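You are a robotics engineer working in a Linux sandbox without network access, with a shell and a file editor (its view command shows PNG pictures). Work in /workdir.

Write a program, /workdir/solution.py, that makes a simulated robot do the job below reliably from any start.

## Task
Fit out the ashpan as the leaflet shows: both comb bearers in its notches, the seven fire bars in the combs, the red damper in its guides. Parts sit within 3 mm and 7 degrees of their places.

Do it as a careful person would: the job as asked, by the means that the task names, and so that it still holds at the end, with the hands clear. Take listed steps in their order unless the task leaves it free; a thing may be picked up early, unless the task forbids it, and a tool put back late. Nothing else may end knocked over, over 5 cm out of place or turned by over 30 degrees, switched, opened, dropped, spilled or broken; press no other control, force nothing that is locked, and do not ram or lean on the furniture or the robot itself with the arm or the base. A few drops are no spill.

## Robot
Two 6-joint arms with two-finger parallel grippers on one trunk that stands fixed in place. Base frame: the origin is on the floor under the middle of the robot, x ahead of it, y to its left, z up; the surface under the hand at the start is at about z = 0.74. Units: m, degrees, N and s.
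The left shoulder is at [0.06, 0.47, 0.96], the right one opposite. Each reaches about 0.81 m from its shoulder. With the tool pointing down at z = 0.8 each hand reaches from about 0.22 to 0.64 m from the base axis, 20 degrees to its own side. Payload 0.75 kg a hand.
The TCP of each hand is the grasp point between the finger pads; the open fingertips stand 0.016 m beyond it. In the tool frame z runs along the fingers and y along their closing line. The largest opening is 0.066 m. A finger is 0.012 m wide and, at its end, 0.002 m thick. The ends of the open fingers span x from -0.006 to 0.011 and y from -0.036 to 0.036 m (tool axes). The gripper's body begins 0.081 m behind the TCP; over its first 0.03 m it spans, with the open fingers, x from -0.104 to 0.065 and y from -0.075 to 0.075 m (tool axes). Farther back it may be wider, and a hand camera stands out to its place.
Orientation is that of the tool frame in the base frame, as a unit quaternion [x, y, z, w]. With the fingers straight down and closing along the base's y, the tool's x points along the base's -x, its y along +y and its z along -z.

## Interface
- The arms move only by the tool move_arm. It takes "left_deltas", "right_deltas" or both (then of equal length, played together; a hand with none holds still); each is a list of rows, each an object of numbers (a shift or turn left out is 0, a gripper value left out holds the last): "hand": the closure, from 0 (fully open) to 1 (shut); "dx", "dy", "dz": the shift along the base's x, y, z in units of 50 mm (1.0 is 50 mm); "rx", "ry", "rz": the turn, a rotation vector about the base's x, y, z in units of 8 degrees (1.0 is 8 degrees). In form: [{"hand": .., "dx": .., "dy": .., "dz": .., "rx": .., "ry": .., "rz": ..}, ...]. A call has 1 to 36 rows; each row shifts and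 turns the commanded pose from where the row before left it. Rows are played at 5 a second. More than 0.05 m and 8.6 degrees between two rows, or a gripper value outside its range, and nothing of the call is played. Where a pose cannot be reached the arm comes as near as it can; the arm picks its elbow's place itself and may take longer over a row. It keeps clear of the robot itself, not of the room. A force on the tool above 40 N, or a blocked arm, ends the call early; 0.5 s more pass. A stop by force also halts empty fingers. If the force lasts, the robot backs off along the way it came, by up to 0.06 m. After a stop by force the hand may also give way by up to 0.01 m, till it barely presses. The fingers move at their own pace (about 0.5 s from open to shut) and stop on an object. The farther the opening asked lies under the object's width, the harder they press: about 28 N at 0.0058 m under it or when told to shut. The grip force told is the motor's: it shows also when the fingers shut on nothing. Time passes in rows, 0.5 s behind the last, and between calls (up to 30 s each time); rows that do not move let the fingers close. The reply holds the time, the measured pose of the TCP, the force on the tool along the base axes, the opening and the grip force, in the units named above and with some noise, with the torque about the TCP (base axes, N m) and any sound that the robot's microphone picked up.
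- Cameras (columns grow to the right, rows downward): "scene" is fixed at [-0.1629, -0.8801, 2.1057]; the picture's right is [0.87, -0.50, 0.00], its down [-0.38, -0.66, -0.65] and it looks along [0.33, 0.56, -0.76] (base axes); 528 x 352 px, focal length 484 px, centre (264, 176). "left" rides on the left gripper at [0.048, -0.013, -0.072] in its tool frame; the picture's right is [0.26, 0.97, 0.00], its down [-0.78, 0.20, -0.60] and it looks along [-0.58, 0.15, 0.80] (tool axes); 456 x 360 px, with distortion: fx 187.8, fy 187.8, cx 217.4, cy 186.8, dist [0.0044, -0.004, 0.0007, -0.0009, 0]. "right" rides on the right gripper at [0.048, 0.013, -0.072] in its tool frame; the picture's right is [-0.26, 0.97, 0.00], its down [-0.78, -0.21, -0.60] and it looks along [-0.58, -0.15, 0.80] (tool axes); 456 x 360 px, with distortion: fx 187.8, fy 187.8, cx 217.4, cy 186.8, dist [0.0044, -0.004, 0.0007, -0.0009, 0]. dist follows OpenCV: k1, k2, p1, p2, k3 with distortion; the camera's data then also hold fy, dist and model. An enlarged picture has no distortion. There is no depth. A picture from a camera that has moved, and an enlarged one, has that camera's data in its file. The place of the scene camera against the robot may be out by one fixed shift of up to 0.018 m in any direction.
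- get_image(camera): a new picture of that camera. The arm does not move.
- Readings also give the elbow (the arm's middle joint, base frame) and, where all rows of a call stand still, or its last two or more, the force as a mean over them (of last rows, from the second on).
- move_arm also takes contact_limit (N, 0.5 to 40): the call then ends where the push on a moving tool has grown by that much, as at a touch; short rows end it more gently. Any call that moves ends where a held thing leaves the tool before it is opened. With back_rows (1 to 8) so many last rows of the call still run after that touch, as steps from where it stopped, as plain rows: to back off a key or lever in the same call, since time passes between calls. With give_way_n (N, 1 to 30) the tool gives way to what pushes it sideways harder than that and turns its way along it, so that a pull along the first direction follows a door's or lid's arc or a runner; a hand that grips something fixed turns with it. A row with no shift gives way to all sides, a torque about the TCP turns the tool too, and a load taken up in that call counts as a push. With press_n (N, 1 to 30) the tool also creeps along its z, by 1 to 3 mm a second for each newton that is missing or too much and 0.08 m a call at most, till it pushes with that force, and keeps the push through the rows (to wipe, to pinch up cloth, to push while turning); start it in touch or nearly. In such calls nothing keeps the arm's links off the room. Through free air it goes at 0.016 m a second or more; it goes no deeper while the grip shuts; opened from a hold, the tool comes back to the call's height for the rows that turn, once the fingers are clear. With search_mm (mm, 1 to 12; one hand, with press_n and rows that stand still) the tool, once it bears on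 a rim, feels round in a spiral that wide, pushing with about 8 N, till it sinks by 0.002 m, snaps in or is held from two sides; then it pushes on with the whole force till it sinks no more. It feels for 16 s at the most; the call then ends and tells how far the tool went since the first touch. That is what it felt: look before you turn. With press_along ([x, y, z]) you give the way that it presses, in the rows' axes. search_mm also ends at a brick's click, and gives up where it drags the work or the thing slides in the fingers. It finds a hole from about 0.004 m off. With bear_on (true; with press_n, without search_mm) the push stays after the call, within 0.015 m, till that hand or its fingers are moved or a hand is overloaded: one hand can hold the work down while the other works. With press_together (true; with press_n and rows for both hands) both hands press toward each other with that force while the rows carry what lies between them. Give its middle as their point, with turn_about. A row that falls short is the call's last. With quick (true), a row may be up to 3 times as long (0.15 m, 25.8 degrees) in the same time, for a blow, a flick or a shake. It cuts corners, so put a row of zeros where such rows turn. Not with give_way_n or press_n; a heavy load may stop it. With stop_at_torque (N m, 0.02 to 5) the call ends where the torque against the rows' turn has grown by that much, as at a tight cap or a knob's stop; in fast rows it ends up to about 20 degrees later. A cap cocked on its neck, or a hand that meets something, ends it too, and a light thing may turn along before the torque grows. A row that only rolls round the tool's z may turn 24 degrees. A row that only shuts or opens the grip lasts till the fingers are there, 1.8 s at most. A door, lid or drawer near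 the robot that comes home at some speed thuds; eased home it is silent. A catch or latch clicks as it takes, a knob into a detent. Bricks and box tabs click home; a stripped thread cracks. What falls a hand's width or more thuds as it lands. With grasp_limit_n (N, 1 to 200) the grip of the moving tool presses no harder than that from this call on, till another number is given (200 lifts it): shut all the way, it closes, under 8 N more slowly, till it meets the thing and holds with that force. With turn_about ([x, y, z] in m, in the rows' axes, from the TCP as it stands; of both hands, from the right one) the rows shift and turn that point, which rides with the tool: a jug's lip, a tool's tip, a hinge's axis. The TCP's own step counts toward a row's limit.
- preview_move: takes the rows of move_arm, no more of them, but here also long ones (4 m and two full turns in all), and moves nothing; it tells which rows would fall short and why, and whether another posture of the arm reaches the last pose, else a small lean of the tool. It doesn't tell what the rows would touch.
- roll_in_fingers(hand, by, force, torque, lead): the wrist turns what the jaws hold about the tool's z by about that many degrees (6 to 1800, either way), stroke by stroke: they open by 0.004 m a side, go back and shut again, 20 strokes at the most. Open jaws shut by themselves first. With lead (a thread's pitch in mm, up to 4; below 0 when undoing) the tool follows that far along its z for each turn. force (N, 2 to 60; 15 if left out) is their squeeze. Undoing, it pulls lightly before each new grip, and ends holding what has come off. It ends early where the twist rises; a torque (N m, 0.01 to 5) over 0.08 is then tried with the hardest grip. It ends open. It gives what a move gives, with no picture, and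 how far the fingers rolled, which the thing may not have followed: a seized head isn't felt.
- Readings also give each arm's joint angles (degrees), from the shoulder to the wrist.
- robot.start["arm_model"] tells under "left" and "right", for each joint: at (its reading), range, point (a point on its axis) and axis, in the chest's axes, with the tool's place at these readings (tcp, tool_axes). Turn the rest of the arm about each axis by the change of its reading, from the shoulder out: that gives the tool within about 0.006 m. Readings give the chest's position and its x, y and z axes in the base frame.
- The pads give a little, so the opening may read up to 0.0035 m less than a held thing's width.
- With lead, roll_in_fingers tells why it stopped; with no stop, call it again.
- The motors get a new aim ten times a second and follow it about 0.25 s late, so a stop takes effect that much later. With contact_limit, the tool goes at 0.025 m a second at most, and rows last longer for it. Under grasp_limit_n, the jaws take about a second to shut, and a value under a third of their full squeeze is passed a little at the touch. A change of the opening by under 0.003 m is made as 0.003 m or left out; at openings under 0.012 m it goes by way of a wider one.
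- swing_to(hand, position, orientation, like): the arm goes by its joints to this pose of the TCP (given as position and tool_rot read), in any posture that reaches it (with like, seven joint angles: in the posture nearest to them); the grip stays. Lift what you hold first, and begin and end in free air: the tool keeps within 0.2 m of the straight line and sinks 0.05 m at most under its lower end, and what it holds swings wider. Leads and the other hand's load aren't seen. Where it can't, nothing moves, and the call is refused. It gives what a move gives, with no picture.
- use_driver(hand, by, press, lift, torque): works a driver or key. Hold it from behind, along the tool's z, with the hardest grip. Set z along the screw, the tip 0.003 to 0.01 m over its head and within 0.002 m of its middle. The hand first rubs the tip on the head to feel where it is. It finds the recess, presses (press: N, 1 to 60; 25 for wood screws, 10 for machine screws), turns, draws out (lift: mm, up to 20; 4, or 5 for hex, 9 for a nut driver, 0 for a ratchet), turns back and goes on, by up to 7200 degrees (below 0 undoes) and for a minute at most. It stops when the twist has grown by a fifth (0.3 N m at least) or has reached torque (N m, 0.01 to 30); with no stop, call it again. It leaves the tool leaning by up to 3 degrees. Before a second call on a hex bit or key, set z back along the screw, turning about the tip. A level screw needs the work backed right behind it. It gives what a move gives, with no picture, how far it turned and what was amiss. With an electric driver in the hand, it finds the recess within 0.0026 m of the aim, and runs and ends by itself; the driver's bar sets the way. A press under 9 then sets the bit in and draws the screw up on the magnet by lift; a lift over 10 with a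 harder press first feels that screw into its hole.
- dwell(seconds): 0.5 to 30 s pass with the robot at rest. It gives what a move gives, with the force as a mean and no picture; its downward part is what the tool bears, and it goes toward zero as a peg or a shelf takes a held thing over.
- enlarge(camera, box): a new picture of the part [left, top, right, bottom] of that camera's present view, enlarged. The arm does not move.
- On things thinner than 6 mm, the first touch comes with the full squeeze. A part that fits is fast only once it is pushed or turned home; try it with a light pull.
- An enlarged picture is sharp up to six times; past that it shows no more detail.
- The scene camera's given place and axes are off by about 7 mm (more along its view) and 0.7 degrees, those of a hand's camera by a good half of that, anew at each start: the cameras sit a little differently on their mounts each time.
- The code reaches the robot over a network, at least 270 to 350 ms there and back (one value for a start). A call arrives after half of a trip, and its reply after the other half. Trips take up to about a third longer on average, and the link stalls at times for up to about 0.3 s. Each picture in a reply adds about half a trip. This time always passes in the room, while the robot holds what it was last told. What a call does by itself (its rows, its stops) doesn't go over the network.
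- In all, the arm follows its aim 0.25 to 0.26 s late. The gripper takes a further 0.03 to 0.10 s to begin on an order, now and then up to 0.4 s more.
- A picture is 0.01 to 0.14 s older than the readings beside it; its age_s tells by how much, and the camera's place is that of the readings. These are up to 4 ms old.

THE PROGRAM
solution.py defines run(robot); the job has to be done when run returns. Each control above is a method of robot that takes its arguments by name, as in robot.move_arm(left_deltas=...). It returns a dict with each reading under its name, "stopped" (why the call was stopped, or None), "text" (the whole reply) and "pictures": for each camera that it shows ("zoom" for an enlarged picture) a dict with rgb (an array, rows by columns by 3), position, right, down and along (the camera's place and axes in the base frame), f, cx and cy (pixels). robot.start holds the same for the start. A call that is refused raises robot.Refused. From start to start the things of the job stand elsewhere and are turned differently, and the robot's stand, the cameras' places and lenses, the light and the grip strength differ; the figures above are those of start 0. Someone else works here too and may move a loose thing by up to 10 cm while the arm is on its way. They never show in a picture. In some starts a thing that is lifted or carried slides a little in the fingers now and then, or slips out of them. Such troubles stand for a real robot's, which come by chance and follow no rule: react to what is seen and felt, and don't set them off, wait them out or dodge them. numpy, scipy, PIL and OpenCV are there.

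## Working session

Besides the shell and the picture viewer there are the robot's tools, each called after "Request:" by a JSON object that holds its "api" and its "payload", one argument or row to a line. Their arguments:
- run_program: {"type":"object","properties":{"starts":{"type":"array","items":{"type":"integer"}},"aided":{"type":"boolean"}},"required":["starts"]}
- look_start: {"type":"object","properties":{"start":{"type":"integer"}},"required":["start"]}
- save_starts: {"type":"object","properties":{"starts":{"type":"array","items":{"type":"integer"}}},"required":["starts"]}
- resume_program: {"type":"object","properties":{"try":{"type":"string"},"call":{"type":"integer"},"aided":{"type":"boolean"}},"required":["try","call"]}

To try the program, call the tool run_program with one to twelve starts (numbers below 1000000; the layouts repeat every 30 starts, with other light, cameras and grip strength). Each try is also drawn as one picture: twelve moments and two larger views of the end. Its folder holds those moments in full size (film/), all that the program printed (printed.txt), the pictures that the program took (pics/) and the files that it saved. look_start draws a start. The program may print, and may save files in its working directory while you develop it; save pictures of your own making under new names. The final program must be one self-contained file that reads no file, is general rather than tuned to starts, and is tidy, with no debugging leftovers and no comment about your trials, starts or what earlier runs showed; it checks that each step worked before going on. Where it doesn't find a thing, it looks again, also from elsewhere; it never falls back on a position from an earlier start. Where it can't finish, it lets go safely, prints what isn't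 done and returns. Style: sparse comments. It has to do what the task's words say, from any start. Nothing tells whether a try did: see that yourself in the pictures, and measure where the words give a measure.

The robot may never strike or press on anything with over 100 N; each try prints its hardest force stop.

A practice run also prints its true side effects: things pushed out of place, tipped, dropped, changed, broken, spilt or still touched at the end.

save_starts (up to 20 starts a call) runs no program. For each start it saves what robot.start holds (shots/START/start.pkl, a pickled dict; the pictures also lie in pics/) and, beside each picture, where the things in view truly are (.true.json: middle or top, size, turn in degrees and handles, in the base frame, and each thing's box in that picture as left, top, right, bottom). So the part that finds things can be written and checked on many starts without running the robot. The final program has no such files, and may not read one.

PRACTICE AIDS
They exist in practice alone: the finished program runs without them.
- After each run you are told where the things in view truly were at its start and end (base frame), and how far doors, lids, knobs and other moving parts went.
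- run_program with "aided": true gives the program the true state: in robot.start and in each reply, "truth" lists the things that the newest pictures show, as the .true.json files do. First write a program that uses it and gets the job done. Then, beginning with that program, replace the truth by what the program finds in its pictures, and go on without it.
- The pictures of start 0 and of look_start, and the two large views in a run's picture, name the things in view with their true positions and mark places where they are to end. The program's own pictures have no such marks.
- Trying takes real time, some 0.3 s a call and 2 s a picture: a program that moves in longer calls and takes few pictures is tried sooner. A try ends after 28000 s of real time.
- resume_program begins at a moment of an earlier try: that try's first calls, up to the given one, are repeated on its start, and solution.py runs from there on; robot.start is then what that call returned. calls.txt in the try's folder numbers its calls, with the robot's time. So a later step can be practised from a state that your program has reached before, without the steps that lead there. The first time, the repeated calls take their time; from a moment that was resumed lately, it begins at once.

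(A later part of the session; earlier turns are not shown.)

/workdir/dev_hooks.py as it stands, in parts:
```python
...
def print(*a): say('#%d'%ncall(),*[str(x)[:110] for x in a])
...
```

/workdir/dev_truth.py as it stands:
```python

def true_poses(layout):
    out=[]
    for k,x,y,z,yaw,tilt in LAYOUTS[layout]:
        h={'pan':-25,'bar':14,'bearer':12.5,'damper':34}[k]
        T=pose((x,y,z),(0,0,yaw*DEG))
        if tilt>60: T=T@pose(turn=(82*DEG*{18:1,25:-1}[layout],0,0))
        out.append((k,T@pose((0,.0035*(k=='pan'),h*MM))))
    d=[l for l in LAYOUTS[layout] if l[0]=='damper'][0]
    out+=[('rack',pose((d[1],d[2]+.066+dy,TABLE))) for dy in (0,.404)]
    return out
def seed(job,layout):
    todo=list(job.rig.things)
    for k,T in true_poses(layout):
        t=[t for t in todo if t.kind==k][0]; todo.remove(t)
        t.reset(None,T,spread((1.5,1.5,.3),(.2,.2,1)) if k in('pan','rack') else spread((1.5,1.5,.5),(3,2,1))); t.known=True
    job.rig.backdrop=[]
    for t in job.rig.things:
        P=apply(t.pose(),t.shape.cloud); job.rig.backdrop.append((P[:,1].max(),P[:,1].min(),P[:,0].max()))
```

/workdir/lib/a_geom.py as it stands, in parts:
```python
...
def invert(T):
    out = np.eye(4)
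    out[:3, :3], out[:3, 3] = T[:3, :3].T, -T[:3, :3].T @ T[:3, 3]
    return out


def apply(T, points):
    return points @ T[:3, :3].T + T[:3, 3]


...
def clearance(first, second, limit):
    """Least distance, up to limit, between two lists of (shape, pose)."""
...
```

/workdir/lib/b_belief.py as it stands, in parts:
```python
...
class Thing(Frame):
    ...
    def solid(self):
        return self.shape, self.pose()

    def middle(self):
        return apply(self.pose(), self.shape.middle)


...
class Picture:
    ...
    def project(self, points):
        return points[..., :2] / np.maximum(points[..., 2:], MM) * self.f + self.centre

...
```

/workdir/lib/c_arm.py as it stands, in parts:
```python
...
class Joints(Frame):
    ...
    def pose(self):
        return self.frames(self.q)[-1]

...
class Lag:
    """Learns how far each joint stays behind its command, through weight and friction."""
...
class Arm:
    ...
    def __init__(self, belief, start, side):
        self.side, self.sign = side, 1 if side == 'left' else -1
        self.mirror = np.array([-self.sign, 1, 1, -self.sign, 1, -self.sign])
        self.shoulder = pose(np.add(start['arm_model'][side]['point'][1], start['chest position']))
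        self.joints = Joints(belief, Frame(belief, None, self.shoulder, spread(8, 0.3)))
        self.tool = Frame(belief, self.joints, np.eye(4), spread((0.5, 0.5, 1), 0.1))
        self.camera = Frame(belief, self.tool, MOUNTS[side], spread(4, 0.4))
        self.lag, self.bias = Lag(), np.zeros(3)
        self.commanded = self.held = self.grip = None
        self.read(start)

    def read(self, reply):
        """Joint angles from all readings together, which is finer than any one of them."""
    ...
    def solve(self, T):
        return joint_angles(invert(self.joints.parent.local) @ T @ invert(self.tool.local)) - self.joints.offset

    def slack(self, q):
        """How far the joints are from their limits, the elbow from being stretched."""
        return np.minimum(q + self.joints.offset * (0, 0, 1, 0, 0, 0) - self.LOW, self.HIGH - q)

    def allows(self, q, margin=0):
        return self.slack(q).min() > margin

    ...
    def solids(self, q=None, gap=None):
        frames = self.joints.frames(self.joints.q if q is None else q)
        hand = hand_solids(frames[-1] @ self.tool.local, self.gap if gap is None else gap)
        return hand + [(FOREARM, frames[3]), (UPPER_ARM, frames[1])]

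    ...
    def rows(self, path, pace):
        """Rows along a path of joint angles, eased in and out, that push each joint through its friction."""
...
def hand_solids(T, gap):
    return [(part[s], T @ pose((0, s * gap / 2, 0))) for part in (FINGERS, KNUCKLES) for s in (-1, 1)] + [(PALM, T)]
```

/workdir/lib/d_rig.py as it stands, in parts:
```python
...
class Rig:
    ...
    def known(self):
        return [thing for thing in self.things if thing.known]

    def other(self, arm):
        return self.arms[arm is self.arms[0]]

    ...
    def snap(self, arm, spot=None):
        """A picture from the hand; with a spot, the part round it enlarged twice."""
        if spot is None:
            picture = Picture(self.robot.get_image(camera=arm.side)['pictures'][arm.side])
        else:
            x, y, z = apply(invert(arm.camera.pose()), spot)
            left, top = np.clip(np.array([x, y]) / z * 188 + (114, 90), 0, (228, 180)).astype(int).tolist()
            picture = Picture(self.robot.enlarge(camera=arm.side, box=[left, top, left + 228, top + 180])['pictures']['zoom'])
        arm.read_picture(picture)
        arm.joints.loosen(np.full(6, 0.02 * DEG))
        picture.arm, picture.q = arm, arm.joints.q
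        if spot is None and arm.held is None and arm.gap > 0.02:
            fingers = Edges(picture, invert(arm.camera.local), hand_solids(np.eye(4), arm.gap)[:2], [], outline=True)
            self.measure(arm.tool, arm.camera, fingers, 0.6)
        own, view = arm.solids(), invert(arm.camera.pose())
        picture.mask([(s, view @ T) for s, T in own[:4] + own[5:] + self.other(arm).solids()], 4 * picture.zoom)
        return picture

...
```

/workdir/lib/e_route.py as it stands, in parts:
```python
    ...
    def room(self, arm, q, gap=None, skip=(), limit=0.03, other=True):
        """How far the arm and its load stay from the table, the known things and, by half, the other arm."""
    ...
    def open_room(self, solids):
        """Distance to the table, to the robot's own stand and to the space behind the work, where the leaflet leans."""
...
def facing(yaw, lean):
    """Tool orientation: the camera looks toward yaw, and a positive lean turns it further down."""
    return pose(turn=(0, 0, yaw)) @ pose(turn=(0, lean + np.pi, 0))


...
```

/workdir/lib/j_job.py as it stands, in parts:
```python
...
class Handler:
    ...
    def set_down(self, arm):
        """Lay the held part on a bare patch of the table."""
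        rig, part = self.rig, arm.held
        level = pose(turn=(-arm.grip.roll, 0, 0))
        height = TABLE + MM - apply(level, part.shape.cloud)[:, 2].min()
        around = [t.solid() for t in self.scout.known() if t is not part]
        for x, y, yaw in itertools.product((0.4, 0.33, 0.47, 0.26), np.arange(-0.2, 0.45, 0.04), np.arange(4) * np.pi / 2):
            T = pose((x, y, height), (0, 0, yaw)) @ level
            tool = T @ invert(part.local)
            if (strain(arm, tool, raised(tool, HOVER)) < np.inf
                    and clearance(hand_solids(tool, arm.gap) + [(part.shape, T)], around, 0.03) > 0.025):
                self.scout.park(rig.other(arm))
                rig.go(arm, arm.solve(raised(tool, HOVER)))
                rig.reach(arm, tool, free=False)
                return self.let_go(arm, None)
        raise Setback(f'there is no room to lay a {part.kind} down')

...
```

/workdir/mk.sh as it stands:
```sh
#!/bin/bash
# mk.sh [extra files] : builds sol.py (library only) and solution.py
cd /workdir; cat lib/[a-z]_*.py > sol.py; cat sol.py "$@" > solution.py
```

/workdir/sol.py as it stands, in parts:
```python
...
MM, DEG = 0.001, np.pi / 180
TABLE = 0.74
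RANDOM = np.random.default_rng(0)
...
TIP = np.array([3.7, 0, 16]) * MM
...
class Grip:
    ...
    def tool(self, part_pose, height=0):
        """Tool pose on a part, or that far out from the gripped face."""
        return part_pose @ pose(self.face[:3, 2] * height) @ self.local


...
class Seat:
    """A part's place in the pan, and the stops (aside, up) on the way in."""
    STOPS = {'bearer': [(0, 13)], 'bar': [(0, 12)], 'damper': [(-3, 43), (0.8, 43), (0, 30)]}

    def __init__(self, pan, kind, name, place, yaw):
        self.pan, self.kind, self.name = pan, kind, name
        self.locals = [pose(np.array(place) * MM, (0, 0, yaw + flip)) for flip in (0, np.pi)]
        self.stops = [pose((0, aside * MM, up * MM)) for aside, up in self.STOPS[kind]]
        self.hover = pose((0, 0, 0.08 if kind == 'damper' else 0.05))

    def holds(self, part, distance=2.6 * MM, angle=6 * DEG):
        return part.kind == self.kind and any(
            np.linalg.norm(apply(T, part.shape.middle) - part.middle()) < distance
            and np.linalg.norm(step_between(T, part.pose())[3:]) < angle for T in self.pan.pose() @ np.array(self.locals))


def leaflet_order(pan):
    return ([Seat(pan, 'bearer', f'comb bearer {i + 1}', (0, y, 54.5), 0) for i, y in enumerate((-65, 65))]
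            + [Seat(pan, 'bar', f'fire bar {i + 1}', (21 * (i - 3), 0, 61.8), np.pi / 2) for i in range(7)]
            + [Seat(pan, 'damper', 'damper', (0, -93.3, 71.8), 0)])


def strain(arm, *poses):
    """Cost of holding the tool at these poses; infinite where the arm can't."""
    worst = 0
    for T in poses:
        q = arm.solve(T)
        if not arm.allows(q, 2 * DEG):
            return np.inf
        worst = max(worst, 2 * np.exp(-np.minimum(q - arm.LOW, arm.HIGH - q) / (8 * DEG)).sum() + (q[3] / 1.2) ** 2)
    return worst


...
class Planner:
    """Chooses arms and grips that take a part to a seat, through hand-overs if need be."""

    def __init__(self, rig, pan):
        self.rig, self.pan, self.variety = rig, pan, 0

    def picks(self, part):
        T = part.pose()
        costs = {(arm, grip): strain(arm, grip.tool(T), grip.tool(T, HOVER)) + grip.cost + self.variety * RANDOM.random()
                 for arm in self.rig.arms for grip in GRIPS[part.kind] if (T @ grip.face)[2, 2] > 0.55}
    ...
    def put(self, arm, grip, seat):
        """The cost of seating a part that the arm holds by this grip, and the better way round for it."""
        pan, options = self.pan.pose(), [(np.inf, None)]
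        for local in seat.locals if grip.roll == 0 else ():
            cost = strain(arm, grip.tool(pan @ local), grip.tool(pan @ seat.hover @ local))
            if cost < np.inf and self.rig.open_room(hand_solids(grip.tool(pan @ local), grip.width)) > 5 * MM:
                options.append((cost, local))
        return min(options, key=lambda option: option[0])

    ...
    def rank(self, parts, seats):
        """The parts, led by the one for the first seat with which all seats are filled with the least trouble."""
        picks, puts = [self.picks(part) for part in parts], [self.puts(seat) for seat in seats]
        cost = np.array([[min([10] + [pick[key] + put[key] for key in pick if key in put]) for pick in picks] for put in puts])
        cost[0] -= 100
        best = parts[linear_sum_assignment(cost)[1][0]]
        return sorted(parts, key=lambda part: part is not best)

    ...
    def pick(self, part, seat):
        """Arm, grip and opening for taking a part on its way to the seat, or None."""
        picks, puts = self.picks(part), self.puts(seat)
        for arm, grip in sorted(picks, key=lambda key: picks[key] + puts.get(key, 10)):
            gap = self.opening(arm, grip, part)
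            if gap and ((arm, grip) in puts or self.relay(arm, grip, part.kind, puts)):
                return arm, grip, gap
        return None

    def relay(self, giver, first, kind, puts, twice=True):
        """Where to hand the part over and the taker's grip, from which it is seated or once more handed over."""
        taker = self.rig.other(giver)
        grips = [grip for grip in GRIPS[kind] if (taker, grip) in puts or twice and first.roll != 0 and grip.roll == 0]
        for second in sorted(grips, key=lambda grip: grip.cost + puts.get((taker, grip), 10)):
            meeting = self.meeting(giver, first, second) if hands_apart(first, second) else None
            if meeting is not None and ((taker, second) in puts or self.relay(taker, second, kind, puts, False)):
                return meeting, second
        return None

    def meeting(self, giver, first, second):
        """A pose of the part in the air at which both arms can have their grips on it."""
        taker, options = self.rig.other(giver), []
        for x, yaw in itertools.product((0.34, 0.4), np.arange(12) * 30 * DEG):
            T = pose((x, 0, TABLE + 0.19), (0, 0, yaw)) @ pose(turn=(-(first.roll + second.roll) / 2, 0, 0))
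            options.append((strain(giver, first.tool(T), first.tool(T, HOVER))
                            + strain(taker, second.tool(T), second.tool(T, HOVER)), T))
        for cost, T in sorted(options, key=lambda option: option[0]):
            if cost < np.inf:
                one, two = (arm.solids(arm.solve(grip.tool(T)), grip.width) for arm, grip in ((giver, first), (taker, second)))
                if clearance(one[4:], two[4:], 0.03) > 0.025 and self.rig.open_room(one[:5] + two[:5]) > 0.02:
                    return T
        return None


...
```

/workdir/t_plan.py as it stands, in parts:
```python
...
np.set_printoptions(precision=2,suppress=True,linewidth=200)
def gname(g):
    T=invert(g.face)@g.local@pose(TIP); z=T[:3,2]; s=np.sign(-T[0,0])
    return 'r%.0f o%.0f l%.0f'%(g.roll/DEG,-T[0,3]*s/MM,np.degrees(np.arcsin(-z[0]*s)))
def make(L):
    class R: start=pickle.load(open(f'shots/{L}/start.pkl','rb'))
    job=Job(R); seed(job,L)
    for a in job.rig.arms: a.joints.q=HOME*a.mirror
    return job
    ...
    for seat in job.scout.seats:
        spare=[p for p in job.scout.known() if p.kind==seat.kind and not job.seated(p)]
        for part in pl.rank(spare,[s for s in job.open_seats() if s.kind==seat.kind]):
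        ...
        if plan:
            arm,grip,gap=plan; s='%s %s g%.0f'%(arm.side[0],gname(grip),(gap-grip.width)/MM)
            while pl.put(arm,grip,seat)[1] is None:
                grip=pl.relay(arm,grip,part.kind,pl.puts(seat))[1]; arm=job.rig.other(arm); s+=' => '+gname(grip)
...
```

```bash
cd /workdir && python - <<'E'
p='lib/d_rig.py'; s=open(p).read()
s=s.replace('''            x, y, z = apply(invert(arm.camera.pose()), spot)
            left, top = np.clip(np.array([x, y]) / z * 188 + (114, 90), 0, (228, 180)).astype(int).tolist()
''','''            centre = arm.first_picture.project(apply(invert(arm.camera.pose()), spot))
            left, top = np.clip(centre - (114, 90), 0, (228, 180)).astype(int).tolist()
''')
open(p,'w').write(s)
p='lib/c_arm.py'; s=open(p).read()
s=s.replace('''        self.lag, self.bias = Lag(), np.zeros(3)
''','''        self.lag, self.bias, self.first_picture = Lag(), np.zeros(3), Picture(start['pictures'][side])
''')
open(p,'w').write(s)
E
cat > lib/g_plan.py <<'E'


# ---------------------------------------------------------------- grips and seats

# A face to take a part by: its roll about the long axis, where the pads bear (y, z), how much deeper the
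# fingertips go, the width, and the offsets from the middle.
FACES = {'bar': [(0, (0, 0), 9, 12, (0, 15, 28)), (82, (0, -13.7), 3.3, 27, (0, 14, 24)),
                 (-82, (0, -13.7), 3.3, 27, (0, 14, 24)), (180, (0, -15), 3, 9, (0, 14))],
         'bearer': [(0, (0, -8), 8, 8, (0, 10.5, 21, 31.5)), (0, (0, -5.5), 5.5, 8, (10.5, 31.5)),
                    (90, (0, -12.5), 3, 25, (10.5, 31.5)), (-90, (0, -12.5), 3, 25, (10.5, 31.5)), (180, (0, -17), 7, 8, (0, 21))],
         'damper': [(0, (0, -6), 6, 3, (0, 8)), (0, (0, -31), 7, 3, (36,)), (90, (0, -46), 1, 44, (32,)), (-90, (0, -46), 1, 44, (32,))]}
EASY_OFFSET = {'bar': 9, 'bearer': 20, 'damper': 25}
HOVER = 0.06


class Grip:
    """A pose of the tool on a part. Begun with a tilt, it rolls the part into line as the fingers shut."""

    def __init__(self, kind, face, offset, lean, yaw, tilt=0):
        roll, bearing, depth, width, _ = face
        self.recipe = kind, face, offset, lean, yaw
        self.roll, self.width = roll * DEG, (width + 2 * depth * np.sin(abs(tilt) * DEG)) * MM
        self.pinch = (pose(np.r_[0, bearing] * MM, (self.roll, 0, 0)) @ pose(turn=(0, 0, yaw))
                      @ pose((-offset * MM, 0, 0), (tilt * DEG, 0, 0)))
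        sunk = depth - 4.9 * np.sin(abs(lean) * DEG) * (0.4 if roll == 0 else 1)
        self.local = self.pinch @ pose(np.array([-np.tan(lean * DEG), 0, -1]) * sunk * MM) @ facing(0, lean * DEG) @ pose(-TIP)
        self.cost = ((offset / EASY_OFFSET[kind]) ** 2 + ((lean - 20) / 35) ** 2 + max(0, abs(lean) - 30) / 12
                     + FACES[kind].index(face) * (roll == 0))

    def tilted(self, tilt):
        return Grip(*self.recipe, tilt)

    def moved(self, local):
        grip = copy.copy(self)
        grip.local = local
        return grip

    def outward(self, part_pose):
        return part_pose[:3, :3] @ self.pinch[:3, 2]

    def tool(self, part_pose, height=0):
        """Tool pose on a part, or that far out from the gripped face."""
        return pose(self.outward(part_pose) * height) @ part_pose @ self.local


GRIPS = {kind: [Grip(kind, face, offset, lean, yaw) for face in faces for offset in sorted({*face[4], *np.negative(face[4])})
                for yaw in (0, np.pi) for lean in (-40, -28, -15, 0, 15, 28, 40)] for kind, faces in FACES.items()}
# Ways to come down on a part: cost, tilt, spare opening and the clearance needed (mm).
APPROACHES = [(cost + abs(tilt) / 7, tilt, spare, need) for tilt in (0, 11, -11, 22, -22)
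              for cost, spare, need in ((0, 12, 3), (1, 7, 1.5), (4, 5, 0.5))]


class Seat:
    """A part's place in the pan, and the stops (aside, up) on the way in."""
    STOPS = {'bearer': [(0, 13)], 'bar': [(0, 12)], 'damper': [(-3, 43), (0.8, 43), (0, 30)]}

    def __init__(self, pan, kind, name, place, yaw):
        self.pan, self.kind, self.name = pan, kind, name
        self.locals = [pose(np.array(place) * MM, (0, 0, yaw + flip)) for flip in (0, np.pi)]
        self.stops = [pose((0, aside * MM, up * MM)) for aside, up in self.STOPS[kind]]
        self.hover = pose((0, 0, 0.08 if kind == 'damper' else 0.05))

    def holds(self, part, height=3 * MM):
        """Whether both ends of the part are in this place, or less than the height above it."""
        ends = part.shape.middle + np.outer((-0.75, 0.75), part.shape.high * (1, 0, 0))
        return part.kind == self.kind and any(
            T[2, 2] > np.cos(10 * DEG) and (np.linalg.norm((apply(T, ends) - ends) / (3.5 * MM, 3 * MM, height), axis=1) < 1).all()
            for T in np.linalg.inv(self.pan.pose() @ np.array(self.locals)) @ part.pose())


def leaflet_order(pan):
    return ([Seat(pan, 'bearer', f'comb bearer {i + 1}', (0, y, 54.5), 0) for i, y in enumerate((-65, 65))]
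            + [Seat(pan, 'bar', f'fire bar {i + 1}', (21 * (i - 3), 0, 61.8), np.pi / 2) for i in range(7)]
            + [Seat(pan, 'damper', 'damper', (0, -93.3, 71.8), 0)])


def strain(arm, *poses):
    """Cost of holding the tool at these poses; infinite where the arm can't."""
    worst = 0
    for T in poses:
        q = arm.solve(T)
        if not arm.allows(q, 2 * DEG):
            return np.inf
        worst = max(worst, 2 * np.exp(-arm.slack(q) / (8 * DEG)).sum() + (q[3] / 1.2) ** 2)
    return worst


def hands_apart(first, second):
    if np.linalg.norm((first.pinch - second.pinch)[:3, 3]) < 0.025:
        return False
    return all(clearance(hand_solids(first.tool(np.eye(4), a), first.width + 0.012),
                         hand_solids(second.tool(np.eye(4), b), second.width + 0.012), 0.02) > 0.009
               for a, b in ((0, 0), (0, 0.03), (0.03, 0)))


class Planner:
    """Chooses arms and grips that take a part to a seat, through hand-overs if need be."""

    def __init__(self, rig, pan):
        self.rig, self.pan, self.variety = rig, pan, 0

    def picks(self, part):
        T = part.pose()
        costs = {(arm, grip): strain(arm, grip.tool(T), grip.tool(T, HOVER)) + grip.cost + self.variety * RANDOM.random()
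                 for arm in self.rig.arms for grip in GRIPS[part.kind] if grip.outward(T)[2] > 0.55}
        return {key: cost for key, cost in costs.items() if cost < np.inf}

    def put(self, arm, grip, seat):
        """The cost of seating a part that the arm holds by this grip, and the better way round for it."""
        pan, options = self.pan.pose(), [(np.inf, None)]
        for local in seat.locals if grip.roll == 0 else ():
            cost = strain(arm, grip.tool(pan @ local), grip.tool(pan @ seat.hover @ local))
            if cost < np.inf:
                hand = hand_solids(grip.tool(pan @ local), grip.width + 6 * MM)
                around = [thing.solid() for thing in self.rig.known() if thing.parent is None]
                if self.rig.open_room(hand) > 5 * MM and clearance(hand, around, 3 * MM) > 2 * MM:
                    options.append((cost, local))
        return min(options, key=lambda option: option[0])

    def puts(self, seat):
        costs = {(arm, grip): self.put(arm, grip, seat)[0] for arm in self.rig.arms for grip in GRIPS[seat.kind]}
        return {key: cost for key, cost in costs.items() if cost < np.inf}

    def rank(self, parts, seats):
        """The parts, led by the one for the first seat with which all seats are filled with the least trouble."""
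        picks, puts = [self.picks(part) for part in parts], [self.puts(seat) for seat in seats]
        cost = np.array([[min([15] + [pick[key] + put[key] for key in pick if key in put]) for pick in picks] for put in puts])
        cost[0] -= 100
        best = parts[linear_sum_assignment(cost)[1][0]]
        return sorted(parts, key=lambda part: part is not best)

    def gets_down(self, arm, grip, part, gap, need):
        poses = [grip.tool(part.pose(), height) for height in (0, 0.015, HOVER)]
        return strain(arm, *poses) < np.inf and all(self.rig.room(arm, arm.solve(T), gap, [part], 5 * MM, False) > need for T in poses)

    def pick(self, part, seat):
        """Arm, grip and opening for taking a part on its way to the seat, or None."""
        picks, puts, onward = self.picks(part), self.puts(seat), {}
        options = [(cost + puts.get(key, 8) + way[0], key, way[1:]) for key, cost in picks.items() for way in APPROACHES
                   if key[1].roll == 0 or way[1] == 0]
        for _, key, (tilt, spare, need) in sorted(options, key=lambda option: option[0]):
            arm, grip = key[0], key[1].tilted(tilt)
            if onward.get(key, True) and self.gets_down(arm, grip, part, grip.width + spare * MM, need * MM):
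                onward[key] = key in puts or self.relay(*key, part.kind, puts)
                if onward[key]:
                    return arm, grip, grip.width + spare * MM
        return None

    def relay(self, giver, first, kind, puts, twice=True):
        """Where to hand the part over and the taker's grip, from which it is seated or once more handed over."""
        taker = self.rig.other(giver)
        grips = [grip for grip in GRIPS[kind] if (taker, grip) in puts or twice and first.roll != 0 and grip.roll == 0]
        for second in sorted(grips, key=lambda grip: grip.cost + puts.get((taker, grip), 10)):
            meeting = self.meeting(giver, first, second) if hands_apart(first, second) else None
            if meeting is not None and ((taker, second) in puts or self.relay(taker, second, kind, puts, False)):
                return meeting, second
        return None

    def meeting(self, giver, first, second):
        """A pose of the part in the air at which both arms can have their grips on it."""
        taker, options = self.rig.other(giver), []
        for x, yaw in itertools.product((0.34, 0.4), np.arange(12) * 30 * DEG):
            T = pose((x, 0, TABLE + 0.19), (0, 0, yaw)) @ pose(turn=(-(first.roll + second.roll) / 2, 0, 0))
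            options.append((strain(giver, first.tool(T), first.tool(T, HOVER))
                            + strain(taker, second.tool(T), second.tool(T, HOVER)), T))
        for cost, T in sorted(options, key=lambda option: option[0]):
            if cost < np.inf:
                one, two = (arm.solids(arm.solve(grip.tool(T)), grip.width) for arm, grip in ((giver, first), (taker, second)))
                if clearance(one[4:], two[4:], 0.03) > 0.025 and self.rig.open_room(one[:5] + two[:5]) > 0.02:
                    return T
        return None
E
python - <<'E'
s=open('/workdir/t_plan.py').read()
a=s.index('def gname'); b=s.index('def make')
s=s[:a]+'''def gname(g):
    k,face,o,l,y=g.recipe; t=np.degrees(np.arcsin((invert(g.tilted(0).pinch)@g.pinch)[2,1]))
    return 'r%.0f%s o%.0f l%.0f'%(g.roll/DEG,"'"*(FACES[k].index(face)==1 and g.roll==0),o,l)+(' t%.0f'%t if abs(t)>1 else '')
'''+s[b:]
s=s.replace("job.scout.known()","job.rig.known()").replace("(gap-grip.width)/MM)\n","(gap-grip.width)/MM); grip=grip.tilted(0)\n")
open('/workdir/t_plan.py','w').write(s)
E
sed -i 's/self\.scout\.known()/self.rig.known()/g; s/scout\.known()/self.rig.known()/g' lib/j_job.py; ./mk.sh
(python t_plan.py "range(0,15)" > v/p1.txt 2>&1 &) ; python t_plan.py "range(15,30)" > v/p2.txt 2>&1; sleep 25; cat v/p1.txt v/p2.txt | sed 's/ o0 l15//g; s/ o0 / /g' | cut -c1-260
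```

```text
0 11s r | r o-21 l28 | l | l | l | l | l | r | r | r
1 12s r | r o-21 l28 | l | l | l | l | l l28 t-22 g7 | r | r | r
2 7s r | r o-21 l28 => r0' o-32 l40 | l | l | l l28 | l l28 | l l40 g7 | r | r | r
3 10s r o-21 l28 => r0' o-32 l40 | r | l l28 t-11 | l l28 | l | l | l | r l28 | r | r r0' o-36 l28 => o-8 l40
4 9s r | r o-10 l15 t-11 | l | l l28 | l l28 | l l28 | l l28 | r | r l28 | r
5 12s r | r l28 t-11 g7 | l | l | l | l | l | r | r | r
6 9s r l28 | r o-21 l28 | l | l | l | l | l | r | r | r l28
7 11s r o-21 l28 | r | l l28 | l | l | l | l | r | r | r l28
8 15s FAIL [ 0.45 -0.19] picks 138 puts 0 | FAIL [ 0.52 -0.25] picks 118 puts 180 | r o-15 l40 => o-28 l40 | l l28 | l l28 | l l28 | l l28 | l l28 | l l28 | FAIL [ 0.45 -0.22] picks 67 puts 0
9 8s r o-10 l15 t11 | r o-21 l28 | l | l | l | l | l | r | r | r l28
10 11s r l0 | r o-21 l28 => r0' o-32 l40 | l | l | r | r | l | l | l | r
11 9s r o-21 l28 | FAIL [ 0.53 -0.25] picks 112 puts 58 | l | l | l | l | l l28 | r l28 | r l28 | r
12 10s r o-21 l28 | r | l | l | l | l | l | r | r | r
13 6s r l28 | r o-21 l28 | r | r | l l28 | l l28 | l l28 g7 | l l28 | l l28 | r l28
14 9s r o-10 l28 => r0' o32 l-40 | r o-21 l15 t11 | r | r | l l28 | l l28 | l | l | l | r r0' o-36 l28 => o-8 l40
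15 8s r l-28 | r o-21 l28 | l l0 | l l0 | r o28 l-40 g7 => o-28 l28 | l | l | l | l l28 | r o8 l-28
16 10s r | r o-32 l28 | l | l | l | l | l | r | r | r
17 10s r o-10 l15 t-11 | FAIL [ 0.47 -0.11] picks 99 puts 46 | l | l | l | l l28 | l l28 | r | r | r
18 11s r o-21 l28 | r o-10 l28 => r0' o32 l-40 | l l28 | l l40 g7 | l o-15 l40 g7 | FAIL [ 0.45 -0.17] picks 60 puts 0 | FAIL [ 0.45 -0.14] picks 55 puts 0 | FAIL [0.45 0.2 ] picks 64 puts 0 | FAIL [0.38 0.31] picks 52 puts 0 | r l28
19 8s r o-21 l28 | r o21 l-40 | l | l | l | l | l | l l28 | r l28 | r l28
20 10s r | r o-21 l28 => r0' o-32 l40 | l l0 | l | l | l | l | r | r | r
21 8s r t22 | r o-21 l28 | l | l | l | l | l | r l28 | r | r l28
22 10s r | r o-21 l28 | l | l | l | l | l g7 | r | r | r
23 10s r | r o-21 l28 | l | l | l | l | l l28 | r | r | r
24 13s r o-10 l28 => r0' o32 l-40 | r o-21 l15 t22 | l | l | l | l | l | r l28 | l | r r0' o-36 l28 => o-8 l40
25 13s r o-21 l28 | r | r | l o15 l28 | l l28 | l | l | l | FAIL [ 0.37 -0.1 ] picks 63 puts 106 | r o-8 l28
26 9s r | r o-21 l28 | l | l | l | l | l l28 | r | r | r
27 7s r o-21 l28 | r | r | r | l o15 l-40 => o-28 l40 | l o15 l-40 | l l40 | l l28 | l l28 | r o-8 l40
28 8s r o-10 l15 t-11 | r o10 l28 t11 g7 | l | l | l | l t11 g7 | l l28 | r l0 | r | r
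29 9s r | r o-21 l28 => r0' o-32 l40 | l | l | l | l | l | r l28 | r | r
```

```bash
cd /workdir && cat > t_why.py <<'E'
from t_plan import *
L,idx,si=int(sys.argv[1]),eval(sys.argv[2]),int(sys.argv[3])
job=make(L); pl=job.planner; rig=job.rig; seat=job.scout.seats[si]
part=min([t for t in rig.things if t.kind==seat.kind],key=lambda t:np.linalg.norm(t.pose()[:2,3]-idx))
for t in rig.things:
    if t.kind==seat.kind and t is not part: t.known=False
picks,puts=pl.picks(part),pl.puts(seat); rows=[]
for (arm,g0),c in picks.items():
    for tilt in (0,11,-11,22,-22) if g0.roll==0 else (0,):
        g=g0.tilted(tilt); T=g.tool(part.pose())
        if strain(arm,T,g.tool(part.pose(),HOVER))==np.inf: continue
        S=arm.solids(arm.solve(T),g.width+.007)
        d=[(clearance(S,[t.solid()],.01),t.kind) for t in rig.known() if t is not part]+[(rig.open_room(S[:5]),'open')]
        rows.append((min(d),arm.side,gname(g),(arm,g0) in puts,g0))
for r in sorted(rows,key=lambda r:-r[0][0])[:25]: print('%.1f'%(r[0][0]/MM),r[0][1],*r[1:4],r[3] or bool(pl.relay(rig.arms[r[1]=='right'],r[4],part.kind,puts)))
print([(a.side[0],gname(g)) for a,g in puts])
E
python t_why.py 11 "(.53,-.25)" 1; python t_why.py 17 "(.47,-.11)" 1
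```

```text
10.0 bar right r0 o-32 l0 False False
10.0 bar right r0 o-21 l0 False False
10.0 bar right r0 o21 l0 False False
10.0 bar right r0 o32 l0 False False
10.0 bar right r0' o-32 l-15 False False
10.0 bar right r0' o-32 l-15 t11 False False
10.0 bar right r0' o-32 l-15 t-11 False False
10.0 bar right r0' o-32 l-15 t22 False False
10.0 bar right r0' o-32 l-15 t-22 False False
10.0 bar right r0' o-32 l0 False False
10.0 bar right r0' o-32 l0 t11 False False
10.0 bar right r0' o-32 l0 t-11 False False
10.0 bar right r0' o-32 l0 t22 False False
10.0 bar right r0' o-10 l0 t11 False False
10.0 bar right r0' o-10 l0 t22 False False
10.0 bar right r0' o-10 l15 t22 False False
10.0 bar right r0' o32 l-15 False False
10.0 bar right r0' o32 l-15 t-11 False False
10.0 bar right r0' o32 l0 False False
10.0 bar right r0' o32 l0 t11 False False
10.0 bar right r0' o32 l0 t-11 False False
10.0 bar right r0' o32 l0 t22 False False
10.0 bar right r0' o32 l15 False False
10.0 bar right r0' o32 l15 t11 False False
10.0 bar right r0' o32 l15 t-11 False False
[('l', 'r0 o-32 l15'), ('l', 'r0 o-32 l28'), ('l', 'r0 o-32 l15'), ('l', 'r0 o-32 l28'), ('l', 'r0 o-21 l-40'), ('l', 'r0 o-21 l28'), ('l', 'r0 o-21 l-40'), ('l', 'r0 o-21 l28'), ('l', 'r0 o-10 l-40'), ('l', 'r0 o-10 l28'), ('l', 'r0 o-10 l-40'), ('l', 'r0 o-10 l28'), ('l', 'r0 o0 l-40'), ('l', 'r0 o0 l-28'), ('l', 'r0 o0 l28'), ('l', 'r0 o0 l-40'), ('l', 'r0 o0 l-28'), ('l', 'r0 o0 l28'), ('l', 'r0 o10 l-40'), ('l', 'r0 o10 l-28'), ('l', 'r0 o10 l-40'), ('l', 'r0 o10 l-28'), ('l', 'r0 o21 l-40'), ('l', 'r0 o21 l-28'), ('l', 'r0 o21 l-40'), ('l', 'r0 o21 l-28'), ('l', 'r0 o32 l-40'), ('l', 'r0 o32 l-28'), ('l', 'r0 o32 l-40'), ('l', 'r0 o32 l-28'), ('l', "r0' o-32 l-40"), ('l', "r0' o-32 l15"), ('l', "r0' o-32 l28"), ('l', "r0' o-32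 l40"), ('l', "r0' o-32 l-40"), ('l', "r0' o-32 l15"), ('l', "r0' o-32 l28"), ('l', "r0' o-32 l40"), ('l', "r0' o-10 l-40"), ('l', "r0' o-10 l28"), ('l', "r0' o-10 l40"), ('l', "r0' o-10 l-40"), ('l', "r0' o-10 l28"), ('l', "r0' o-10 l40"), ('l', "r0' o10 l-40"), ('l', "r0' o10 l-28"), ('l', "r0' o10 l28"), ('l', "r0' o10 l40"), ('l', "r0' o10 l-40"), ('l', "r0' o10 l-28"), ('l', "r0' o10 l28"), ('l', "r0' o10 l40"), ('l', "r0' o32 l-40"), ('l', "r0' o32 l-28"), ('l', "r0' o32 l40"), ('l', "r0' o32 l-40"), ('l', "r0' o32 l-28"), ('l', "r0' o32 l40")]
4.5 bar right r0' o-10 l0 False False
4.0 bar right r0' o-32 l-15 False False
3.9 bar right r0' o-10 l0 False False
3.9 bar right r0' o10 l0 False False
3.9 bar right r0' o10 l0 False False
3.5 pan right r0' o-10 l-15 False False
3.5 pan right r0' o-32 l0 False False
3.5 pan right r0' o32 l0 False False
3.3 bar right r0' o-10 l-15 False False
2.9 rack right r0' o-32 l-15 False False
2.6 rack right r0' o32 l0 False False
2.6 rack right r0' o-32 l0 False False
2.6 bar right r0' o32 l15 False False
2.6 bar right r0' o10 l15 False False
2.6 bar right r0' o32 l15 False False
2.6 pan right r0' o10 l-15 False False
2.5 bar right r0 o10 l0 False False
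2.4 bar right r0 o0 l0 False False
2.4 bar right r0 o10 l0 False False
2.4 bar right r0 o-10 l0 False False
2.4 bar right r0 o21 l0 False False
2.3 pan right r0 o0 l0 False False
2.2 bar right r0 o-21 l0 False False
2.0 pan right r0' o10 l15 False False
1.8 pan right r0 o-10 l0 False False
[('l', 'r0 o-32 l28'), ('l', 'r0 o-32 l28'), ('l', 'r0 o-21 l-40'), ('l', 'r0 o-21 l28'), ('l', 'r0 o-21 l-40'), ('l', 'r0 o-21 l28'), ('l', 'r0 o-10 l-40'), ('l', 'r0 o-10 l28'), ('l', 'r0 o-10 l-40'), ('l', 'r0 o-10 l28'), ('l', 'r0 o0 l-40'), ('l', 'r0 o0 l28'), ('l', 'r0 o0 l-40'), ('l', 'r0 o0 l28'), ('l', 'r0 o10 l-40'), ('l', 'r0 o10 l-28'), ('l', 'r0 o10 l-40'), ('l', 'r0 o10 l-28'), ('l', 'r0 o21 l-40'), ('l', 'r0 o21 l-28'), ('l', 'r0 o21 l-40'), ('l', 'r0 o21 l-28'), ('l', 'r0 o32 l-40'), ('l', 'r0 o32 l-28'), ('l', 'r0 o32 l-40'), ('l', 'r0 o32 l-28'), ('l', "r0' o-32 l28"), ('l', "r0' o-32 l40"), ('l', "r0' o-32 l28"), ('l', "r0' o-32 l40"), ('l', "r0' o-10 l-40"), ('l', "r0' o-10 l28"), ('l', "r0' o-10 l40"), ('l', "r0' o-10 l-40"), ('l', "r0' o-10 l28"), ('l', "r0' o-10 l40"), ('l', "r0' o10 l-40"), ('l', "r0' o10 l-28"), ('l', "r0' o10 l40"), ('l', "r0' o10 l-40"), ('l', "r0' o10 l-28"), ('l', "r0' o10 l40"), ('l', "r0' o32 l-40"), ('l', "r0' o32 l-28"), ('l', "r0' o32 l-40"), ('l', "r0' o32 l-28")]
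```

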